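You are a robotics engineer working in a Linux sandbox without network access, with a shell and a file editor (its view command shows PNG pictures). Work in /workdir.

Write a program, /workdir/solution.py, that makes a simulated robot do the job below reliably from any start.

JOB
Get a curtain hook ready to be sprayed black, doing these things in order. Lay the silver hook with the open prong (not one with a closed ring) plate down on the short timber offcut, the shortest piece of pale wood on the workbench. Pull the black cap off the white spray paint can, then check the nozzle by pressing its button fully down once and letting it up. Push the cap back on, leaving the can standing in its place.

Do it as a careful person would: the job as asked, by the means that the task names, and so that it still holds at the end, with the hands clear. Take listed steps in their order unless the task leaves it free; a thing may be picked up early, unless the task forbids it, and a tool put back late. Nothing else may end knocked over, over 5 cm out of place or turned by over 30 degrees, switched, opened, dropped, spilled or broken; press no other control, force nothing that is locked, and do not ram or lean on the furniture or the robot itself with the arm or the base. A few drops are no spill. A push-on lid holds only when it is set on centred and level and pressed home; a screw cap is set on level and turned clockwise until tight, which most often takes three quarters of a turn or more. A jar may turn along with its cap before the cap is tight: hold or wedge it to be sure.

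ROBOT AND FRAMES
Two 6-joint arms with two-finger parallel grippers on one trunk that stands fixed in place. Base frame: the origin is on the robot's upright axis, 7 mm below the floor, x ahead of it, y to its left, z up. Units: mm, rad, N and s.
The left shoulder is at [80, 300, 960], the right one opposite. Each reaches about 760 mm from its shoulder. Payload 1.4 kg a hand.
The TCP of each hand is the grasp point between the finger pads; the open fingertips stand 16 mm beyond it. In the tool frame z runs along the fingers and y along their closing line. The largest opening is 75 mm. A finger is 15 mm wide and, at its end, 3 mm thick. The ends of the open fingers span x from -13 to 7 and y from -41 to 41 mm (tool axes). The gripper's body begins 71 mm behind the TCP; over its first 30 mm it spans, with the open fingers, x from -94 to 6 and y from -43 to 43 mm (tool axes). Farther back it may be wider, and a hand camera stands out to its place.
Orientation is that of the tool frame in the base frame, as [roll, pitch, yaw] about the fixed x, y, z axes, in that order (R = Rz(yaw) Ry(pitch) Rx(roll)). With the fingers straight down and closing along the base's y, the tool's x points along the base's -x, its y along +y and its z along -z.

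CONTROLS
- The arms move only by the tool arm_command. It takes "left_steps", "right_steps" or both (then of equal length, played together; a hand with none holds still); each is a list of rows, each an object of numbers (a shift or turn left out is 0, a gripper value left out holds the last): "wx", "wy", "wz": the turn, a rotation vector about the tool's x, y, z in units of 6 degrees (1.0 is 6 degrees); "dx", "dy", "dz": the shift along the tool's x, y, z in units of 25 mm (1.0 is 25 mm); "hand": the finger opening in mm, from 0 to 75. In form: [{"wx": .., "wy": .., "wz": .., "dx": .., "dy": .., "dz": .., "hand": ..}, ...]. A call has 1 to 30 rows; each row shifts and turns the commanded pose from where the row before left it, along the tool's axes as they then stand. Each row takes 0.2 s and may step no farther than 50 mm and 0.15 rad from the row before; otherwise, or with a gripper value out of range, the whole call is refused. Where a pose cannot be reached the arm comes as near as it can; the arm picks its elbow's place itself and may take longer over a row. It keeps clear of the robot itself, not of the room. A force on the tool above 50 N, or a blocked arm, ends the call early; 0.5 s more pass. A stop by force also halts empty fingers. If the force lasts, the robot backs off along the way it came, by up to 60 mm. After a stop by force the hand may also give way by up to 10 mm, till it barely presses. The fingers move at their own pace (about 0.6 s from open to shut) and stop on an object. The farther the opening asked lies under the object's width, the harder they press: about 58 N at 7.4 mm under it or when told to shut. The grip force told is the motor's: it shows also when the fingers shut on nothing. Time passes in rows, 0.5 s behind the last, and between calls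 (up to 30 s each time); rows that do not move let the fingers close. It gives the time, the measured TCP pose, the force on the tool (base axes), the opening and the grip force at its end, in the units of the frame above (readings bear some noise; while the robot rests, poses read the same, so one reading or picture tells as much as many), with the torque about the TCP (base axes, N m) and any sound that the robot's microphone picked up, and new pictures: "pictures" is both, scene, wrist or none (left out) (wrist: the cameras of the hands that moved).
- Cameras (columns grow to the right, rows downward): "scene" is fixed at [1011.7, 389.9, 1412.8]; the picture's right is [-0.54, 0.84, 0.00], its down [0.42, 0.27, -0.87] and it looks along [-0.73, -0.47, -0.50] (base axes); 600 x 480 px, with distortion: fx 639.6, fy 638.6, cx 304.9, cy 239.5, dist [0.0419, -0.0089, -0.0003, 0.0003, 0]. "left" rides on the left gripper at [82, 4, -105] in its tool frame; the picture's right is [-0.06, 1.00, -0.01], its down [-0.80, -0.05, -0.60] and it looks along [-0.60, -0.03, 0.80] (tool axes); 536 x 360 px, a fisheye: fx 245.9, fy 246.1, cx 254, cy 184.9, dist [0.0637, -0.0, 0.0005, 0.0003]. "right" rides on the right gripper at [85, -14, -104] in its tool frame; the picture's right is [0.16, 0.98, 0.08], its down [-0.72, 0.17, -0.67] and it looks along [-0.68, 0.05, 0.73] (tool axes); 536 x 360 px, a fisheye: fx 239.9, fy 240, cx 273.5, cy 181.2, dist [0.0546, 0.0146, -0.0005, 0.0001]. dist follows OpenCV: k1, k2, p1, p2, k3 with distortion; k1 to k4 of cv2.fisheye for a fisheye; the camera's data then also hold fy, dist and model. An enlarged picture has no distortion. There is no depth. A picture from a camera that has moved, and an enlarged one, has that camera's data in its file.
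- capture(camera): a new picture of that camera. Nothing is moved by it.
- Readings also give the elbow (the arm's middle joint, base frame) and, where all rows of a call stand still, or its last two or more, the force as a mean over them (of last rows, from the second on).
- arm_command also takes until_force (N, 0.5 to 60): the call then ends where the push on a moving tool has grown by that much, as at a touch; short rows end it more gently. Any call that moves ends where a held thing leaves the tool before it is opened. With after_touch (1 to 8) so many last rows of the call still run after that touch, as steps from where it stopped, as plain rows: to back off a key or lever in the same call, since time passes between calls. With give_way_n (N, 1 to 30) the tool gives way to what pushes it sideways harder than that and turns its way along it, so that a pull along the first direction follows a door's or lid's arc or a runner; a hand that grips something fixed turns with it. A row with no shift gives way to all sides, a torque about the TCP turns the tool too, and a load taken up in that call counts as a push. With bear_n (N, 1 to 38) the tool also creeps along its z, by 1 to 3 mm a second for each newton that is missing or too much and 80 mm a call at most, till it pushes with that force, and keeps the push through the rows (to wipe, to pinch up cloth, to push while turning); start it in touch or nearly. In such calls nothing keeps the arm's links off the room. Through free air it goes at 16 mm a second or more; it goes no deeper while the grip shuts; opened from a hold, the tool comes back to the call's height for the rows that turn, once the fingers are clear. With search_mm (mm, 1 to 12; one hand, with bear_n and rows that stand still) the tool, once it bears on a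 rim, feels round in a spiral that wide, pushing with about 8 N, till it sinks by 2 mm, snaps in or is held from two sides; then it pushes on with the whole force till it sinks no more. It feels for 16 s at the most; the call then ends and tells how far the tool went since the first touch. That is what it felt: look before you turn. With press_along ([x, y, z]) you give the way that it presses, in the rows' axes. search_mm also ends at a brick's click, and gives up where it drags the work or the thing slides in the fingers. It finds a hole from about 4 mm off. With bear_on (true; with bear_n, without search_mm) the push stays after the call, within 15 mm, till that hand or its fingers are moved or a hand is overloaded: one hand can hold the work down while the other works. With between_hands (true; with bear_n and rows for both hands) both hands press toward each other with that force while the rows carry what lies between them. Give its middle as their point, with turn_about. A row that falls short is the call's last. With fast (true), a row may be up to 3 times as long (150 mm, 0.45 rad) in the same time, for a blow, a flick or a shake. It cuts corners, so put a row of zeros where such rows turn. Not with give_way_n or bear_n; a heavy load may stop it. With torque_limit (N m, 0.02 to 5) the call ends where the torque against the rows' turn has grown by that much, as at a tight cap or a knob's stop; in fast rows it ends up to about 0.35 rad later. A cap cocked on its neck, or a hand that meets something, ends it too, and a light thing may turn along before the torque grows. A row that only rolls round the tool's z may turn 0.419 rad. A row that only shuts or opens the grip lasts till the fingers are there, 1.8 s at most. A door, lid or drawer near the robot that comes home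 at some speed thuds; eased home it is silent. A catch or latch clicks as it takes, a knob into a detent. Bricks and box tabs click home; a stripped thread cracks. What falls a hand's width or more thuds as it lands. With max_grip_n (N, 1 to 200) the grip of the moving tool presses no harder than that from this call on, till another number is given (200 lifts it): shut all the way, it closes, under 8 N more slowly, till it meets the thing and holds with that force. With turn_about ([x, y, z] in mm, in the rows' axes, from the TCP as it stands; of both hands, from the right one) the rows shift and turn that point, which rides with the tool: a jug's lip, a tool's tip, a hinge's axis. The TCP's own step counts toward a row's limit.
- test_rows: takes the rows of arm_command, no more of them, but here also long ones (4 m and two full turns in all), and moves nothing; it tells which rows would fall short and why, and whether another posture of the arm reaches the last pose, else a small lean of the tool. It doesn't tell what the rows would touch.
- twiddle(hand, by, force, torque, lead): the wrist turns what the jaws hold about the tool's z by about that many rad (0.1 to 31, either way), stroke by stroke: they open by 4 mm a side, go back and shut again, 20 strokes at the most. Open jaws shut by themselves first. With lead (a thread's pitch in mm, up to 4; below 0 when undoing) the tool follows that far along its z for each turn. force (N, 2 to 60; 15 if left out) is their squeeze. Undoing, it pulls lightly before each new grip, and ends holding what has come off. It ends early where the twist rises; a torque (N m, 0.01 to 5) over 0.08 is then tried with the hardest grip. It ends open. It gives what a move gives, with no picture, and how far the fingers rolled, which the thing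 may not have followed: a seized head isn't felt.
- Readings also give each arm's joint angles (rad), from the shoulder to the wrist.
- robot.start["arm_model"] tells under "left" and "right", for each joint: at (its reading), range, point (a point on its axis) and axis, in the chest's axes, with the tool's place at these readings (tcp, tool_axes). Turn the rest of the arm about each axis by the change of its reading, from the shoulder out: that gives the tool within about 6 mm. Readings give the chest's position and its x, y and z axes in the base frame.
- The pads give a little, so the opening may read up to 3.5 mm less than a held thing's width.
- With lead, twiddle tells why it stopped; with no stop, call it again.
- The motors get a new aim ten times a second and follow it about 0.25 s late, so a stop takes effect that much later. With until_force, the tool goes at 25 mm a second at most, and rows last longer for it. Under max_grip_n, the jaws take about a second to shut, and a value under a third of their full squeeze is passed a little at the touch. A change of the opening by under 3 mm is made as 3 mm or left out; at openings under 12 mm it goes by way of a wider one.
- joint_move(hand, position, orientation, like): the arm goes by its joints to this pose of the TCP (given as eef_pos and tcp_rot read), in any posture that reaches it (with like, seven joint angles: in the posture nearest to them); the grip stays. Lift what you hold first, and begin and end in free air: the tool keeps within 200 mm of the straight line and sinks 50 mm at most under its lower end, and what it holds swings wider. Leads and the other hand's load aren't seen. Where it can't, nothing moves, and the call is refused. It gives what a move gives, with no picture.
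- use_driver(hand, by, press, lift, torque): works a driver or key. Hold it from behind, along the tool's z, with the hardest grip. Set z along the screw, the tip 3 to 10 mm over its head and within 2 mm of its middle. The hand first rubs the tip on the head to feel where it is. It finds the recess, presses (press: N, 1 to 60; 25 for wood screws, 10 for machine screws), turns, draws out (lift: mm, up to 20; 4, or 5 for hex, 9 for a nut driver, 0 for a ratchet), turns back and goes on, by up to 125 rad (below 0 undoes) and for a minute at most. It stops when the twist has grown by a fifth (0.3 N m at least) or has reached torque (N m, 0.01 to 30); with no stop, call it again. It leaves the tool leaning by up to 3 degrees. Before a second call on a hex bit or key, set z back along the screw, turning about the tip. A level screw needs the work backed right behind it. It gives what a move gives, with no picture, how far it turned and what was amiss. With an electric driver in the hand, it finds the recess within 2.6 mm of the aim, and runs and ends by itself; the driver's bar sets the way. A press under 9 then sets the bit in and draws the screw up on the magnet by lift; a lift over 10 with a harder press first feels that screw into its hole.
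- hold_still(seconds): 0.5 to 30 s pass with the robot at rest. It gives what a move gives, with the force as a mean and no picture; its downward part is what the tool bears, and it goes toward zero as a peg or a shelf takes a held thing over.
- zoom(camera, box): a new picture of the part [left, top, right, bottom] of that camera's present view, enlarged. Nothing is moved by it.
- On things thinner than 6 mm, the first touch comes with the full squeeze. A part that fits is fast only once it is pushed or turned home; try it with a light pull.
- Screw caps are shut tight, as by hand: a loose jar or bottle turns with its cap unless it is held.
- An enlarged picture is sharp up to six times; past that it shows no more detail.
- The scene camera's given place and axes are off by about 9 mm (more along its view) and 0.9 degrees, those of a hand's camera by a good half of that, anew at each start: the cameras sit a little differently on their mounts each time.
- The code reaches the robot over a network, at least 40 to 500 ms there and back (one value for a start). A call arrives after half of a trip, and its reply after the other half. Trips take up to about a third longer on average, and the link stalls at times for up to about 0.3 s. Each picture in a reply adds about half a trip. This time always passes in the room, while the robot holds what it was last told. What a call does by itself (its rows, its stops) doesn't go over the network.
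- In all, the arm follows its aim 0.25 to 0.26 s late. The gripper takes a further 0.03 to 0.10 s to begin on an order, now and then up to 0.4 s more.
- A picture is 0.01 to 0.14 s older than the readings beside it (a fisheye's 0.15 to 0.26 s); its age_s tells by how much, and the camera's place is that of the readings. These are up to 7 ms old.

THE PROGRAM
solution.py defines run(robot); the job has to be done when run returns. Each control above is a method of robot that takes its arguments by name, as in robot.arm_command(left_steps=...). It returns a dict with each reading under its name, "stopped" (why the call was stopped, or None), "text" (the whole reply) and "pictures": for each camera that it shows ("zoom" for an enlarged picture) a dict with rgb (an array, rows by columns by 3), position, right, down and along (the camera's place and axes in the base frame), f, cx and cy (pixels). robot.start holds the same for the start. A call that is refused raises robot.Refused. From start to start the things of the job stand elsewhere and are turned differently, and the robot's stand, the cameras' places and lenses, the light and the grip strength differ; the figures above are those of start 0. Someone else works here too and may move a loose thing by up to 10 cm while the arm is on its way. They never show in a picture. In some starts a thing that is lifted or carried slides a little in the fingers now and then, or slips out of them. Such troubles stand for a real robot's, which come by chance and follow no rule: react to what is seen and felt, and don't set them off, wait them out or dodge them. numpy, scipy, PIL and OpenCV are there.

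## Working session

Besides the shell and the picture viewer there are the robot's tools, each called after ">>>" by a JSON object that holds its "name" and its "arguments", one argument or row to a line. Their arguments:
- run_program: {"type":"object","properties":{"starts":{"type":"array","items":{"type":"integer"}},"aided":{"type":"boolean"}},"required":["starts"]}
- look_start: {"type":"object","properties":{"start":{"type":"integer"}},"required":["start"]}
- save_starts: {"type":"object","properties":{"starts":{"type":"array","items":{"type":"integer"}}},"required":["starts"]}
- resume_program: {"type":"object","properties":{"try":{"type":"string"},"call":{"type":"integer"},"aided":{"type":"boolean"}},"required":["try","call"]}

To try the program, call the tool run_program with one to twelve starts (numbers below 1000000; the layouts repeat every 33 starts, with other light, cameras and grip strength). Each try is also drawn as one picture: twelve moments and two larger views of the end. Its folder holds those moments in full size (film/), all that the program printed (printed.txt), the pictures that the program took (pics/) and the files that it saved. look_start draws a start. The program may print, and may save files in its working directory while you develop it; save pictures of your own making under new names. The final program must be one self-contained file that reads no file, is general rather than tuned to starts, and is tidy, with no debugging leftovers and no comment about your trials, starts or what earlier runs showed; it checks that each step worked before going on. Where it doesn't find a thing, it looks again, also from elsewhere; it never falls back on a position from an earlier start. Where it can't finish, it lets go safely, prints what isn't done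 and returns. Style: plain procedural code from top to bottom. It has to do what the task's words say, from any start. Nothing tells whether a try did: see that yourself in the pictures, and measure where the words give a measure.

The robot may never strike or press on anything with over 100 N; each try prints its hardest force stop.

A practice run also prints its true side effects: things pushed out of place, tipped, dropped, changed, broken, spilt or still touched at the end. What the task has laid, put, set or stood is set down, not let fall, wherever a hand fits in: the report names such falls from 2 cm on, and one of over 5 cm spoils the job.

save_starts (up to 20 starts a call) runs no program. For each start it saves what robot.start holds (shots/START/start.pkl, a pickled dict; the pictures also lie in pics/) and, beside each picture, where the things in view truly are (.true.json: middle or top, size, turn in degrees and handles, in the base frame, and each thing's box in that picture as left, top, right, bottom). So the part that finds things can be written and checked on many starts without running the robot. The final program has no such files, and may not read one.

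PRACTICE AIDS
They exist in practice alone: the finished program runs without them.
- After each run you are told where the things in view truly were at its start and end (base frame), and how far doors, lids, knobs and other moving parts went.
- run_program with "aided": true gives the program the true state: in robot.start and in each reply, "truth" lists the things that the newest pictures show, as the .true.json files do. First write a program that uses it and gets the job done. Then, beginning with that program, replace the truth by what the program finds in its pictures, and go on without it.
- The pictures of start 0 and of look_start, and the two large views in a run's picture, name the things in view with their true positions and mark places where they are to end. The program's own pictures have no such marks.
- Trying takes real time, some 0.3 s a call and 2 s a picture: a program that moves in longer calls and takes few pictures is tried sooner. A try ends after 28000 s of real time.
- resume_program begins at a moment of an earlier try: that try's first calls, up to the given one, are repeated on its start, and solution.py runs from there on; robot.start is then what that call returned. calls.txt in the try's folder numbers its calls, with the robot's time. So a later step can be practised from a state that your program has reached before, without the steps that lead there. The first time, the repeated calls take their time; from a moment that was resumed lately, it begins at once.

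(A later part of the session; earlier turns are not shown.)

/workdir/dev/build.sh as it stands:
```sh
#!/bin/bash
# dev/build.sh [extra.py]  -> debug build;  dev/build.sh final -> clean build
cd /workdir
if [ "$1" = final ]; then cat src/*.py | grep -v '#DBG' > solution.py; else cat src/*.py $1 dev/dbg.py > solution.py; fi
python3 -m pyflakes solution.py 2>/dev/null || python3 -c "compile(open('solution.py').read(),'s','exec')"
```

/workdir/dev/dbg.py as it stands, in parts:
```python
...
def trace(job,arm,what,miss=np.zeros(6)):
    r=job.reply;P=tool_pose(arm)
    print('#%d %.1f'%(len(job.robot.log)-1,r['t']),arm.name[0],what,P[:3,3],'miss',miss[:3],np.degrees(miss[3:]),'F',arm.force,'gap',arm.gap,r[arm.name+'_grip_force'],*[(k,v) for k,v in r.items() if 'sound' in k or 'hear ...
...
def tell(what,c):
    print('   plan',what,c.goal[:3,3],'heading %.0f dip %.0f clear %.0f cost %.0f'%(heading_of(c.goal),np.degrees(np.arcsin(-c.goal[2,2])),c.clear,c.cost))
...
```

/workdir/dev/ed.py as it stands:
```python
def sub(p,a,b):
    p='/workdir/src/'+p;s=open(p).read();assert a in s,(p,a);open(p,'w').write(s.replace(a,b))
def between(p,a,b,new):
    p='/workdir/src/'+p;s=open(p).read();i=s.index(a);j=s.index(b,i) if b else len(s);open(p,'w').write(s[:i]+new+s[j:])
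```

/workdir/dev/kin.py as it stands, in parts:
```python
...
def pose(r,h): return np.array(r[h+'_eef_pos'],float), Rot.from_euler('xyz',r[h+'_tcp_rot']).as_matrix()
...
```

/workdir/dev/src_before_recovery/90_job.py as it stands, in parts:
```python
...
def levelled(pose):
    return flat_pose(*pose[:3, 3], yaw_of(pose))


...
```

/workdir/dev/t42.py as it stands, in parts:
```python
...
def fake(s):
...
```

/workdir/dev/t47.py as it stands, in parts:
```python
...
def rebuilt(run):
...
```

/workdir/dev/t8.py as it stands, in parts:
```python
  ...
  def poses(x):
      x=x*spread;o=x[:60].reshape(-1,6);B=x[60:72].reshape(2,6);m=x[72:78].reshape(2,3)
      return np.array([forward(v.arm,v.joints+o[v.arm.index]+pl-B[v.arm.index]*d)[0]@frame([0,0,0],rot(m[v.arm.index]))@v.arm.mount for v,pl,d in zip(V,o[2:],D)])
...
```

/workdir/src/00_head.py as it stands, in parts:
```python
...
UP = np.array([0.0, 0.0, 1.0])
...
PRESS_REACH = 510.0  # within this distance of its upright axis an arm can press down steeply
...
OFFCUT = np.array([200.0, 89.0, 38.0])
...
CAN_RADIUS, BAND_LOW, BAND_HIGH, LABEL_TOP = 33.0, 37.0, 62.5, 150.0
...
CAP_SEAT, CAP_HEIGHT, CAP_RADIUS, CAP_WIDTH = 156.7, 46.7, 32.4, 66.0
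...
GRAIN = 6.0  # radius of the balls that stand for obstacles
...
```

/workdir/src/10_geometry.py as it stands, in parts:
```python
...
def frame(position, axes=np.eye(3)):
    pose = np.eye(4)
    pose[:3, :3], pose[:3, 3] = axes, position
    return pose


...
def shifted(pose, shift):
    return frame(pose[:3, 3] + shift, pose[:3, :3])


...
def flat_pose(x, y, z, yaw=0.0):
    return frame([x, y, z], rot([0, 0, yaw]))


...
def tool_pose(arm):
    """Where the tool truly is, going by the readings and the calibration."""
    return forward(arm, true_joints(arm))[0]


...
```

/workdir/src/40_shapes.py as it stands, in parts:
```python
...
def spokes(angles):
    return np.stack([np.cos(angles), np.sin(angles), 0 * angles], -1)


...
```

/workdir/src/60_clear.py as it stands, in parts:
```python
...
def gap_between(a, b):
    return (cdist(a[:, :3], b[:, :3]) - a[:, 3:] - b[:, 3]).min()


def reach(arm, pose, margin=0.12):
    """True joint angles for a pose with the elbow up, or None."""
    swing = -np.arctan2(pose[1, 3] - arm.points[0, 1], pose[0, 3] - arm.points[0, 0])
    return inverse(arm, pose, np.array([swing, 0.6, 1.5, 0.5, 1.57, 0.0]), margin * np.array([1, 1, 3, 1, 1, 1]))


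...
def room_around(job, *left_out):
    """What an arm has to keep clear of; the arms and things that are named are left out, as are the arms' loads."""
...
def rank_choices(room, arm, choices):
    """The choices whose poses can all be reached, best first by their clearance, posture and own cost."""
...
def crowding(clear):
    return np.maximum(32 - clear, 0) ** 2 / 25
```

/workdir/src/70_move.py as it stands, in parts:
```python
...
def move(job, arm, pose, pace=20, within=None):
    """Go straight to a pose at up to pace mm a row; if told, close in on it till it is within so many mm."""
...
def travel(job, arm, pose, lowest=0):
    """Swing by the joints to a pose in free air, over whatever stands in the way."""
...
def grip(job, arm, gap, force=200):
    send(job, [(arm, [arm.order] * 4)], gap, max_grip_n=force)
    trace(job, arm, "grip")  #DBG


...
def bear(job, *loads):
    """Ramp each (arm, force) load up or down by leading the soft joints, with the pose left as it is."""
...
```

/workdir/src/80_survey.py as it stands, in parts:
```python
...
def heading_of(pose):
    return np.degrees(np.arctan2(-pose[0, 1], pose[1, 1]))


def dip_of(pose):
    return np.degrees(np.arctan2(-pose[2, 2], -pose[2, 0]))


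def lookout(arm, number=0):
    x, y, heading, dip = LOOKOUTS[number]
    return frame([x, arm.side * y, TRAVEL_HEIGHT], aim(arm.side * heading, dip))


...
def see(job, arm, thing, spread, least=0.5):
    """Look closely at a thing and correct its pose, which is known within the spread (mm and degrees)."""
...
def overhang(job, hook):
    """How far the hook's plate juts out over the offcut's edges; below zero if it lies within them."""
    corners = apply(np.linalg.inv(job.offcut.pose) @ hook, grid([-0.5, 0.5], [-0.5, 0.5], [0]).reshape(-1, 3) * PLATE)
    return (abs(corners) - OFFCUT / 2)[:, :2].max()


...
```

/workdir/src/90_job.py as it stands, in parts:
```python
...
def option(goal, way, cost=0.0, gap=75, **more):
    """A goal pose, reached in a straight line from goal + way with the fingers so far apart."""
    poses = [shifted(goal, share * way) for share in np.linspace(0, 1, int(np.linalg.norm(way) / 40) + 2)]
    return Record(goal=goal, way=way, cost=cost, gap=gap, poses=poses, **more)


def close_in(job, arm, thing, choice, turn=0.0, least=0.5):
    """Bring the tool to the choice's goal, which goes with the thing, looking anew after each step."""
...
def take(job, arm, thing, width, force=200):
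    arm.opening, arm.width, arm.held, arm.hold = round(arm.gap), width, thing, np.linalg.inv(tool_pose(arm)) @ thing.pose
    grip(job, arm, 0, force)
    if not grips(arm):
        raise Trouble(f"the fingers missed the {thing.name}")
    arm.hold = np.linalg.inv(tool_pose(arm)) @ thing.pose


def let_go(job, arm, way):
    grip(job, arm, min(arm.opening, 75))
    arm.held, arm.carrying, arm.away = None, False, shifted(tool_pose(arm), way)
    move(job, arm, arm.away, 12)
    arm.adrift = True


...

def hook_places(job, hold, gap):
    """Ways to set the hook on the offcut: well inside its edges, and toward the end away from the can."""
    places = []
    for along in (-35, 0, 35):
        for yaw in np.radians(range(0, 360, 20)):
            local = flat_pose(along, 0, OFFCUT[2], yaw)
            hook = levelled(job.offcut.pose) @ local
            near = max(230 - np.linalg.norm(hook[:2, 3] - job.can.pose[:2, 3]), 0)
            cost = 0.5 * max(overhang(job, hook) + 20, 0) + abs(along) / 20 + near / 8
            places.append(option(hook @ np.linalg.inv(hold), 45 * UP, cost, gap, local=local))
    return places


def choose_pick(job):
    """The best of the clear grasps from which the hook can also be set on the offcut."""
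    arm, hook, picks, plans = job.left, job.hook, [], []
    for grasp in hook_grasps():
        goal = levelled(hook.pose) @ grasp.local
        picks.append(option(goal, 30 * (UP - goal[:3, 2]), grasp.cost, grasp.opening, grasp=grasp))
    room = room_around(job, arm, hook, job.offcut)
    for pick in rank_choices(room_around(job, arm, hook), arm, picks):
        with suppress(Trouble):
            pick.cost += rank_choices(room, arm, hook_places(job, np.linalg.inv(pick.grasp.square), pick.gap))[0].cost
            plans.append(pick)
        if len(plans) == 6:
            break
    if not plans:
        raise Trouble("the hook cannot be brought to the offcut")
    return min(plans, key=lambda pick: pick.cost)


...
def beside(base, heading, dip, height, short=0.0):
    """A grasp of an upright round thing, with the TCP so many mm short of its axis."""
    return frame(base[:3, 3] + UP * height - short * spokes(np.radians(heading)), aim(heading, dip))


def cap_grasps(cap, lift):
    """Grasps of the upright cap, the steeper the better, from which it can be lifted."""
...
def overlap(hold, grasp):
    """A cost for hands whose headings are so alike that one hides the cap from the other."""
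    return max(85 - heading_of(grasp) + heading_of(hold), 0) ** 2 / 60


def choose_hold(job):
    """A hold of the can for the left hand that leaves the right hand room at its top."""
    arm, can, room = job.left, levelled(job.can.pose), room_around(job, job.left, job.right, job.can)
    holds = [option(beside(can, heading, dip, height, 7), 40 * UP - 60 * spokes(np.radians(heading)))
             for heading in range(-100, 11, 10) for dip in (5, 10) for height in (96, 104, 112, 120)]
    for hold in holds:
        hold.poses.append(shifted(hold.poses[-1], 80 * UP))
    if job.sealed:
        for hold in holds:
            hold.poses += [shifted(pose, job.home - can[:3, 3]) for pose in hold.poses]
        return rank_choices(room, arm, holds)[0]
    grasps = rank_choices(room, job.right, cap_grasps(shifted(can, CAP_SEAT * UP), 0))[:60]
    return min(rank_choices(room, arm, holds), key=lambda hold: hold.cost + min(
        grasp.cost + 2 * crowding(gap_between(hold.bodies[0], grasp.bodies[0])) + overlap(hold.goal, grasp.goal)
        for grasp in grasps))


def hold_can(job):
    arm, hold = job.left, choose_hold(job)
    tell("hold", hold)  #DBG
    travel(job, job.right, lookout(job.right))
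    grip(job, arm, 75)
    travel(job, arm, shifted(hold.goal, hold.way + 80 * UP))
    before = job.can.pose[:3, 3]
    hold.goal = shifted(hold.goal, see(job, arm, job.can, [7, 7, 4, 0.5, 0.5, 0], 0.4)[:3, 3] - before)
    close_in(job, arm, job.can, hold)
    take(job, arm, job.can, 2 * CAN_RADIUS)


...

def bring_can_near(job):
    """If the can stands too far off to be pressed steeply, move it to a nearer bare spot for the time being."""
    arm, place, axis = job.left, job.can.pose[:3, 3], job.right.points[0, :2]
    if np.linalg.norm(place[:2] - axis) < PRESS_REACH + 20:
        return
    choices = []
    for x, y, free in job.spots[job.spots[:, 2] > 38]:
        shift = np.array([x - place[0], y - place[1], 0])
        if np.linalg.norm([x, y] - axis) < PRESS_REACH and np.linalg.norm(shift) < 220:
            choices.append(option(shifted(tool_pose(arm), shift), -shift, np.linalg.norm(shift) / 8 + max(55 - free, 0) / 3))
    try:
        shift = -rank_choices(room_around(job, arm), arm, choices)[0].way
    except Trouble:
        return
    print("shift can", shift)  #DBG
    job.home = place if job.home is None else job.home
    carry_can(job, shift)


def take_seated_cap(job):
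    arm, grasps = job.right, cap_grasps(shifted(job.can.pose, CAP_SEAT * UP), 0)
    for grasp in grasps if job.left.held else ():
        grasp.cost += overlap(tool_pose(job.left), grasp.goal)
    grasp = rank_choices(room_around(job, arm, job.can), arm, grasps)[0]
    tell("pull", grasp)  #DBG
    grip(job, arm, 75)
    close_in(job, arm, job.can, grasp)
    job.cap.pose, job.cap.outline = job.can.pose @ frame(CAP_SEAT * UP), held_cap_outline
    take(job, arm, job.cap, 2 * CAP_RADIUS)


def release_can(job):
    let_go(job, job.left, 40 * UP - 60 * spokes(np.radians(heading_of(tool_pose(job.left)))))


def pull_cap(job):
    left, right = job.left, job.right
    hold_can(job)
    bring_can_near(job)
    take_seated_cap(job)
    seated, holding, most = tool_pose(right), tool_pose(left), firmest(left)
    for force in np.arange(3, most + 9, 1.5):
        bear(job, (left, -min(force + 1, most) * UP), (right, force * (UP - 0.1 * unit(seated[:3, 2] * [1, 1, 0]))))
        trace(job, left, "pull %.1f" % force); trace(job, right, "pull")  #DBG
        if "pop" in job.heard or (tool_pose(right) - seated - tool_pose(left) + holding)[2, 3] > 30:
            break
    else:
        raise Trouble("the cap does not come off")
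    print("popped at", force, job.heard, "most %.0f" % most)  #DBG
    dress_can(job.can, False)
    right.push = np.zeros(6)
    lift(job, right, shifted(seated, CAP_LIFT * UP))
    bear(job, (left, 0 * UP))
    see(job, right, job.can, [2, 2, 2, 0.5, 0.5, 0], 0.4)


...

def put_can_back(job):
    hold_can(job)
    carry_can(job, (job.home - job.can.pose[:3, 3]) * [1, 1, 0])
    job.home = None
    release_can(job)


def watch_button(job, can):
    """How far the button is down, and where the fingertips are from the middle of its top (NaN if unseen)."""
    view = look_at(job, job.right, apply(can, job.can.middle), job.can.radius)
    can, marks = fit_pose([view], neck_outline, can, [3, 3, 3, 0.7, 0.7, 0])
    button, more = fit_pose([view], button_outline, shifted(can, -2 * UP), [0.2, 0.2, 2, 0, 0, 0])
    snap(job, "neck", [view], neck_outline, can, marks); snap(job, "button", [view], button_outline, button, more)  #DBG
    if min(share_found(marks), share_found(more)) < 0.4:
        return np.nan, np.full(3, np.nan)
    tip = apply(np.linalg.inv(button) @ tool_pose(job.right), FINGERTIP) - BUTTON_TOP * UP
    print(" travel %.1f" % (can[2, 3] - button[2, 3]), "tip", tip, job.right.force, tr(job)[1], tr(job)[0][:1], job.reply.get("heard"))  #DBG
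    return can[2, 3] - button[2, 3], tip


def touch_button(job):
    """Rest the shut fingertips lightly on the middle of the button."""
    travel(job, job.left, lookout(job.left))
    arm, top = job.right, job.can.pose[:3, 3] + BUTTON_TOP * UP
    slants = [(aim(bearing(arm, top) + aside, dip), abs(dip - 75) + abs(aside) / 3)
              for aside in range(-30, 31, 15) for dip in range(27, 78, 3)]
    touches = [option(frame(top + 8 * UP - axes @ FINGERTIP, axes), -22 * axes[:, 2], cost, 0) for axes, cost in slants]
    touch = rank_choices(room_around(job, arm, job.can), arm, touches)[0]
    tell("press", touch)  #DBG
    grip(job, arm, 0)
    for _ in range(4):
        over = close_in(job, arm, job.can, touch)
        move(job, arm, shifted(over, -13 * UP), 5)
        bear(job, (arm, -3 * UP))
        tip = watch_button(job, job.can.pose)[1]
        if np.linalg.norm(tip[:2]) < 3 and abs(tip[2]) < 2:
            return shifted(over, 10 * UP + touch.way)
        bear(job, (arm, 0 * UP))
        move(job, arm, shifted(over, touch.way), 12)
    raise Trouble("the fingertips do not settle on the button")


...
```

```bash
cd /workdir && rm -rf dev/src_run030 && cp -r src dev/src_run030 && cd dev && python3 - <<'E'
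from ed import *
import re
p='/workdir/src/90_job.py';s=open(p).read()
a=s.index('def choose_hold(job):');b=s.index('def take_seated_cap(job):')
s=s[:a]+'''def can_holds(job, *shifts):
    """The left hand's clear holds of the can, best first; they stay clear if the can is shifted so."""
    holds = [option(beside(job.can.pose, heading, dip, height, 7), 40 * UP - 60 * spokes(np.radians(heading)))
             for heading in range(-100, 11, 10) for dip in (5, 10) for height in range(96, 129, 8)]
    for hold in holds:
        hold.poses.append(shifted(hold.poses[-1], 80 * UP))
        hold.poses += [shifted(pose, shift) for pose in hold.poses for shift in shifts]
    return rank_choices(room_around(job, job.can, *job.arms), job.left, holds)


def hold_can(job, hold):
    arm, before = job.left, job.can.pose[:3, 3]
    tell("hold", hold)  #DBG
    travel(job, job.right, lookout(job.right))
    grip(job, arm, 75)
    travel(job, arm, shifted(hold.goal, hold.way + 80 * UP))
    hold.goal = shifted(hold.goal, see(job, arm, job.can, [7, 7, 4, 0.5, 0.5, 0], 0.4)[:3, 3] - before)
    close_in(job, arm, job.can, hold)
    take(job, arm, job.can, 2 * CAN_RADIUS)


def release_can(job):
    let_go(job, job.left, 40 * UP - 60 * spokes(np.radians(heading_of(tool_pose(job.left)))))


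def carry_can(job, place):
    """Take the can's weight, carry it just above the bench to the place and hand the weight back."""
    arm, shift = job.left, place - job.can.pose[:3, 3]
    hold_can(job, can_holds(job, shift / 2, shift)[0])
    start, shift = tool_pose(arm), (place - job.can.pose[:3, 3]) * [1, 1, 0]
    for force in np.arange(2, 16, 0.75):
        bear(job, (arm, force * UP))
        trace(job, arm, "weigh %.1f" % force)  #DBG
        if tool_pose(arm)[2, 3] > start[2, 3] + 3 + force / 2:
            break
    print("weighed", force, shift)  #DBG
    move(job, arm, shifted(start, 15 * UP), 6, 3)
    move(job, arm, shifted(start, shift + 15 * UP), 10, 3)
    move(job, arm, shifted(start, shift), 5)
    bear(job, (arm, 0 * UP))
    trace(job, arm, "down")  #DBG
    see(job, arm, job.can, [3, 3, 3, 2, 2, 0], 0.4)
    release_can(job)


def bring_can_near(job):
    """If the can stands too far off to be pressed steeply, move it to a nearer bare spot for the time being."""
    place, axis, room, choices = job.can.pose[:3, 3], job.right.points[0, :2], room_around(job, job.can), []
    for x, y, free in job.spots[job.spots[:, 2] > 38]:
        spot = np.array([x, y, place[2]])
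        if np.linalg.norm(spot[:2] - axis) < PRESS_REACH and np.linalg.norm(spot - place) < 220:
            clear = room.tree.query(np.linspace(place, spot, 9)[1:, None] + job.can.points)[0].min() - 2 * GRAIN
            if clear > 5:
                choices.append((np.linalg.norm(spot - place) / 8 + max(55 - free, 0) / 3 + crowding(clear), spot))
    if choices and np.linalg.norm(place[:2] - axis) > PRESS_REACH + 20:
        job.home = place if job.home is None else job.home
        carry_can(job, min(choices, key=lambda choice: choice[0])[1])


def put_can_back(job):
    carry_can(job, job.home)
    job.home = None


def choose_hold(job):
    """A hold of the can for the left hand that leaves the right hand room at its top."""
    grasps = cap_grasps(shifted(job.can.pose, CAP_SEAT * UP), 0)
    grasps = rank_choices(room_around(job, job.can, *job.arms), job.right, grasps)[:60]
    return min(can_holds(job), key=lambda hold: hold.cost + min(
        grasp.cost + 2 * crowding(gap_between(hold.bodies[0], grasp.bodies[0])) + overlap(hold.goal, grasp.goal)
        for grasp in grasps))


'''+s[b:]
a=s.rindex('def release_can(job):');b=s.index('def pull_cap(job):');s=s[:a]+s[b:]
a=s.rindex('def put_can_back(job):');b=s.index('def watch_button(');s=s[:a]+s[b:]
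s=s.replace('''    hold_can(job)
    bring_can_near(job)
''','''    bring_can_near(job)
    hold_can(job, choose_hold(job))
''')
open(p,'w').write(s)
E
cat > t49.py <<'E'
import lib
from t47 import *
for run in sys.argv[1:]:
    job=rebuilt(run)
    def carry(job,place):
        shift=place-job.can.pose[:3,3];h=can_holds(job,shift/2,shift)[0]
        print(run,shift,'hold z %.0f h %.0f d %.0f clear %.0f'%(h.goal[2,3]-job.bench,heading_of(h.goal),dip_of(h.goal),h.clear));job.can.pose=shifted(job.can.pose,shift)
    lib.carry_can=carry
    import time;t=time.time();bring_can_near(job);print(time.time()-t)
    h=choose_hold(job);job.left.joints=reach(job.left,h.goal)-job.left.offset;job.left.gap=65
    G=cap_grasps(shifted(job.can.pose,CAP_SEAT*UP),0)
    for g in G: g.cost+=overlap(h.goal,g.goal)
    g=rank_choices(room_around(job,job.right,job.can),job.right,G)[0]
    print(job.left.mount[:3,3],job.can.pose[:2,3],'hold z %.0f h %.0f d %.0f clear %.0f'%(h.goal[2,3]-job.bench,heading_of(h.goal),dip_of(h.goal),h.clear),'| grasp h %.0f d %.0f clear %.0f hands %.0f'%(heading_of(g.goal),dip_of(g.goal),g.clear,gap_between(h.bodies[0],g.bodies[0])),flush=True)
E
python3 t49.py 030_start42 030_start40 030_start67 030_start59 027_start33; grep -h "plan hold" ../runs/030_start{40,42,67}/trace.txt
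```

```text
030_start42 [-79.15   5.1    0.  ] hold z 133 h 10 d 10 clear 38
3.2042572498321533
[  94.28    7.44 -114.75] [480. -60.] hold z 117 h -10 d 5 clear 10 | grasp h 70 d 55 clear 13 hands 13
030_start40 [-106.13  -17.97    0.  ] hold z 135 h -20 d 10 clear 37
1.9305546283721924
[  74.52   -1.27 -104.54] [ 540. -140.] hold z 103 h -20 d 5 clear 15 | grasp h 60 d 45 clear 18 hands 18
030_start67 [-60.74  61.71   0.  ] hold z 135 h -60 d 5 clear 38
1.8688900470733643
[  83.6     2.21 -109.37] [ 540. -140.] hold z 111 h -50 d 5 clear 14 | grasp h 40 d 55 clear 19 hands 20
0.5731632709503174
[ 80.74   5.73 -95.78] [ 549.11 -134.83] hold z 108 h -90 d 5 clear 13 | grasp h -0 d 55 clear 19 hands 20
0.4120039939880371
[ 68.93  12.65 -95.28] [ 553.41 -159.44] hold z 102 h -20 d 5 clear 16 | grasp h 60 d 45 clear 18 hands 18
   plan hold [ 636.7 -116.8  901.5] heading -30 dip 5 clear 7 cost 24
   plan hold [ 530.8 -170.6  927.6] heading -30 dip 5 clear 34 cost 0
   plan hold [558.4 -58.6 911.4] heading -80 dip 10 clear 0 cost 46
   plan hold [ 471.2 -115.9  922.3] heading 10 dip 10 clear 28 cost 9
   plan hold [ 598.3 -191.9  900.8] heading -70 dip 5 clear 15 cost 12
   plan hold [ 514.6 -170.3  911.1] heading -60 dip 10 clear 36 cost 0
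```

```bash
cd /workdir/dev && python3 - <<'E'
from ed import *
sub('90_job.py','range(96, 129, 8)','range(96, 125, 7)')
sub('90_job.py','''            if clear > 5:
                choices.append((np.linalg.norm(spot - place) / 8 + max(55 - free, 0) / 3 + crowding(clear), spot))
''','''            cost = np.linalg.norm(spot - place) / 8 - np.linalg.norm(spot - job.offcut.pose[:3, 3]) / 12
            if clear > 5:
                choices.append((cost + max(55 - free, 0) / 3 + crowding(clear), spot))
''')
E
python3 t49.py 030_start42 030_start40 030_start67 024_start7 024_start1 025_start9
```

```text
030_start42 [ -19.15 -114.9     0.  ] hold z 129 h -0 d 10 clear 21
3.11871600151062
[  94.28    7.44 -114.75] [ 540. -180.] hold z 122 h -70 d 5 clear 15 | grasp h 20 d 60 clear 14 hands 15
030_start40 [-86.13 -97.97   0.  ] hold z 124 h -30 d 5 clear 34
1.8596351146697998
[  74.52   -1.27 -104.54] [ 560. -220.] hold z 110 h -70 d 5 clear 22 | grasp h 20 d 55 clear 18 hands 20
030_start67 [-80.74  21.71   0.  ] hold z 131 h -60 d 5 clear 34
1.8443949222564697
[  83.6     2.21 -109.37] [ 520. -180.] hold z 117 h -60 d 5 clear 20 | grasp h 30 d 60 clear 17 hands 18
024_start7 [-86.47 -78.5    0.  ] hold z 122 h -30 d 5 clear 34
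2.0816123485565186
[ 73.72   6.08 -98.38] [ 560. -200.] hold z 108 h -70 d 5 clear 21 | grasp h 20 d 55 clear 18 hands 20
024_start1 [-78.69  42.21   0.  ] hold z 130 h -60 d 5 clear 36
1.868750810623169
[  79.77   14.3  -106.17] [ 520. -160.] hold z 116 h -70 d 5 clear 22 | grasp h 20 d 60 clear 17 hands 18
025_start9 [ -16.96 -112.21    0.  ] hold z 127 h -20 d 10 clear 32
2.9930145740509033
[  78.08    6.98 -104.21] [ 540. -180.] hold z 113 h -70 d 5 clear 21 | grasp h 20 d 55 clear 16 hands 17
```

```bash
cd /workdir/dev && cat > t50.py <<'E'
from t42 import *
for s in range(int(sys.argv[1]),33,2):
  if s in(1,7,9): continue
  out=[]
  for al in(0,25,35):
    job=fake(s);t=time.time();job.left.mount[:3,3]=[95,5,-112]
    job.hook.pose=max([job.offcut.pose@frame([k*al,0,38]) for k in(-1,1)],key=lambda P:np.linalg.norm(P[:3,3]-job.can.pose[:3,3]))
    h=choose_hold(job);job.left.joints=reach(job.left,h.goal);job.left.gap=65
    G=cap_grasps(shifted(job.can.pose,CAP_SEAT*UP),0)
    for g in G: g.cost+=overlap(h.goal,g.goal)
    g=rank_choices(room_around(job,job.right,job.can),job.right,G)[0]
    out.append('h %3.0f %2.0f/%2.0f'%(heading_of(h.goal),h.clear,g.clear))
  print(s,out,flush=True)
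E
(python3 t50.py 0 > o0.txt & python3 t50.py 1 > o1.txt; wait; sort -n o0.txt o1.txt)
```

```text
0 ['h -30  9/10', 'h -30  9/10', 'h -30  9/10']
2 ['h -60 16/12', 'h -60 16/12', 'h -60 16/12']
3 ['h -20  9/12', 'h -20  9/12', 'h -20  9/12']
4 ['h -60 16/12', 'h -60 16/12', 'h -60 16/12']
5 ['h -40 16/ 7', 'h -40 16/ 7', 'h -40 16/ 7']
6 ['h -50 16/12', 'h -50 16/12', 'h -50 16/12']
8 ['h -60 17/11', 'h -60 17/11', 'h -60 17/11']
10 ['h -70 15/11', 'h -70 15/11', 'h -70 15/11']
11 ['h -20 16/ 8', 'h -20 16/ 8', 'h -20 16/ 8']
12 ['h -50 16/ 8', 'h -50 16/ 8', 'h -50 16/ 8']
13 ['h -70 16/11', 'h -70 16/11', 'h -70 16/11']
14 ['h -30 15/ 7', 'h -30 15/ 7', 'h -30 15/ 7']
15 ['h -30 16/10', 'h -30 16/10', 'h -30 16/10']
16 ['h -50 16/11', 'h -50 16/11', 'h -50 16/11']
17 ['h -30 17/11', 'h -30 17/11', 'h -30 17/11']
18 ['h -70 16/12', 'h -70 16/12', 'h -70 16/12']
19 ['h -40 16/10', 'h -40 16/10', 'h -40 16/10']
20 ['h -10 18/21', 'h -10 18/21', 'h -10 18/21']
21 ['h -70 16/11', 'h -70 16/11', 'h -70 16/11']
22 ['h -50 16/11', 'h -50 16/11', 'h -50 16/11']
23 ['h -70 16/11', 'h -70 16/11', 'h -70 16/11']
24 ['h -60 17/11', 'h -60 17/11', 'h -60 17/11']
25 ['h -10 15/22', 'h -10 15/22', 'h -10 15/22']
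26 ['h -90 16/ 8', 'h -90 16/ 8', 'h -90 16/ 8']
27 ['h -50 15/11', 'h -50 15/11', 'h -50 15/11']
28 ['h -30 16/11', 'h -30 16/11', 'h -30 16/11']
29 ['h -60 16/11', 'h -60 16/11', 'h -60 16/11']
30 ['h -50 16/11', 'h -50 16/11', 'h -50 16/11']
31 ['h -60 17/ 8', 'h -60 17/ 8', 'h -60 17/ 8']
32 ['h -60 17/12', 'h -60 17/12', 'h -60 17/12']
```

```bash
cd /workdir/dev && python3 - <<'E'
from ed import *
between('90_job.py','def hook_places(job, hold, gap):','def choose_pick(job):','''def hook_places(job, hold, gap):
    """Ways to set the hook on the offcut: well inside its edges, and best in its middle."""
    places = []
    for along in (-30, 0, 30):
        for yaw in np.radians(range(0, 360, 20)):
            local = flat_pose(along, 0, OFFCUT[2], yaw)
            hook = levelled(job.offcut.pose) @ local
            cost = 0.5 * max(overhang(job, hook) + 20, 0) + abs(along) / 5
            places.append(option(hook @ np.linalg.inv(hold), 45 * UP, cost, gap, local=local))
    return places


''')
sub('90_job.py','''        tip = watch_button(job, job.can.pose)[1]
        if np.linalg.norm(tip[:2]) < 3 and abs(tip[2]) < 2:
''','''        depth, tip = watch_button(job, job.can.pose)
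        if depth > 1.5 or (np.linalg.norm(tip[:2]) < 3 and abs(tip[2]) < 2):
''')
E
cd /workdir; grep -n "def hook_places\|def choose_pick" src/90_job.py; dev/build.sh; python3 -c "
print([(s,s%33) for s in (66,73,75,100,82,60,61,64,88,89,90,91)])"
```

```text
105:def hook_places(job, hold, gap):
117:def choose_pick(job):
[(66, 0), (73, 7), (75, 9), (100, 1), (82, 16), (60, 27), (61, 28), (64, 31), (88, 22), (89, 23), (90, 24), (91, 25)]
```

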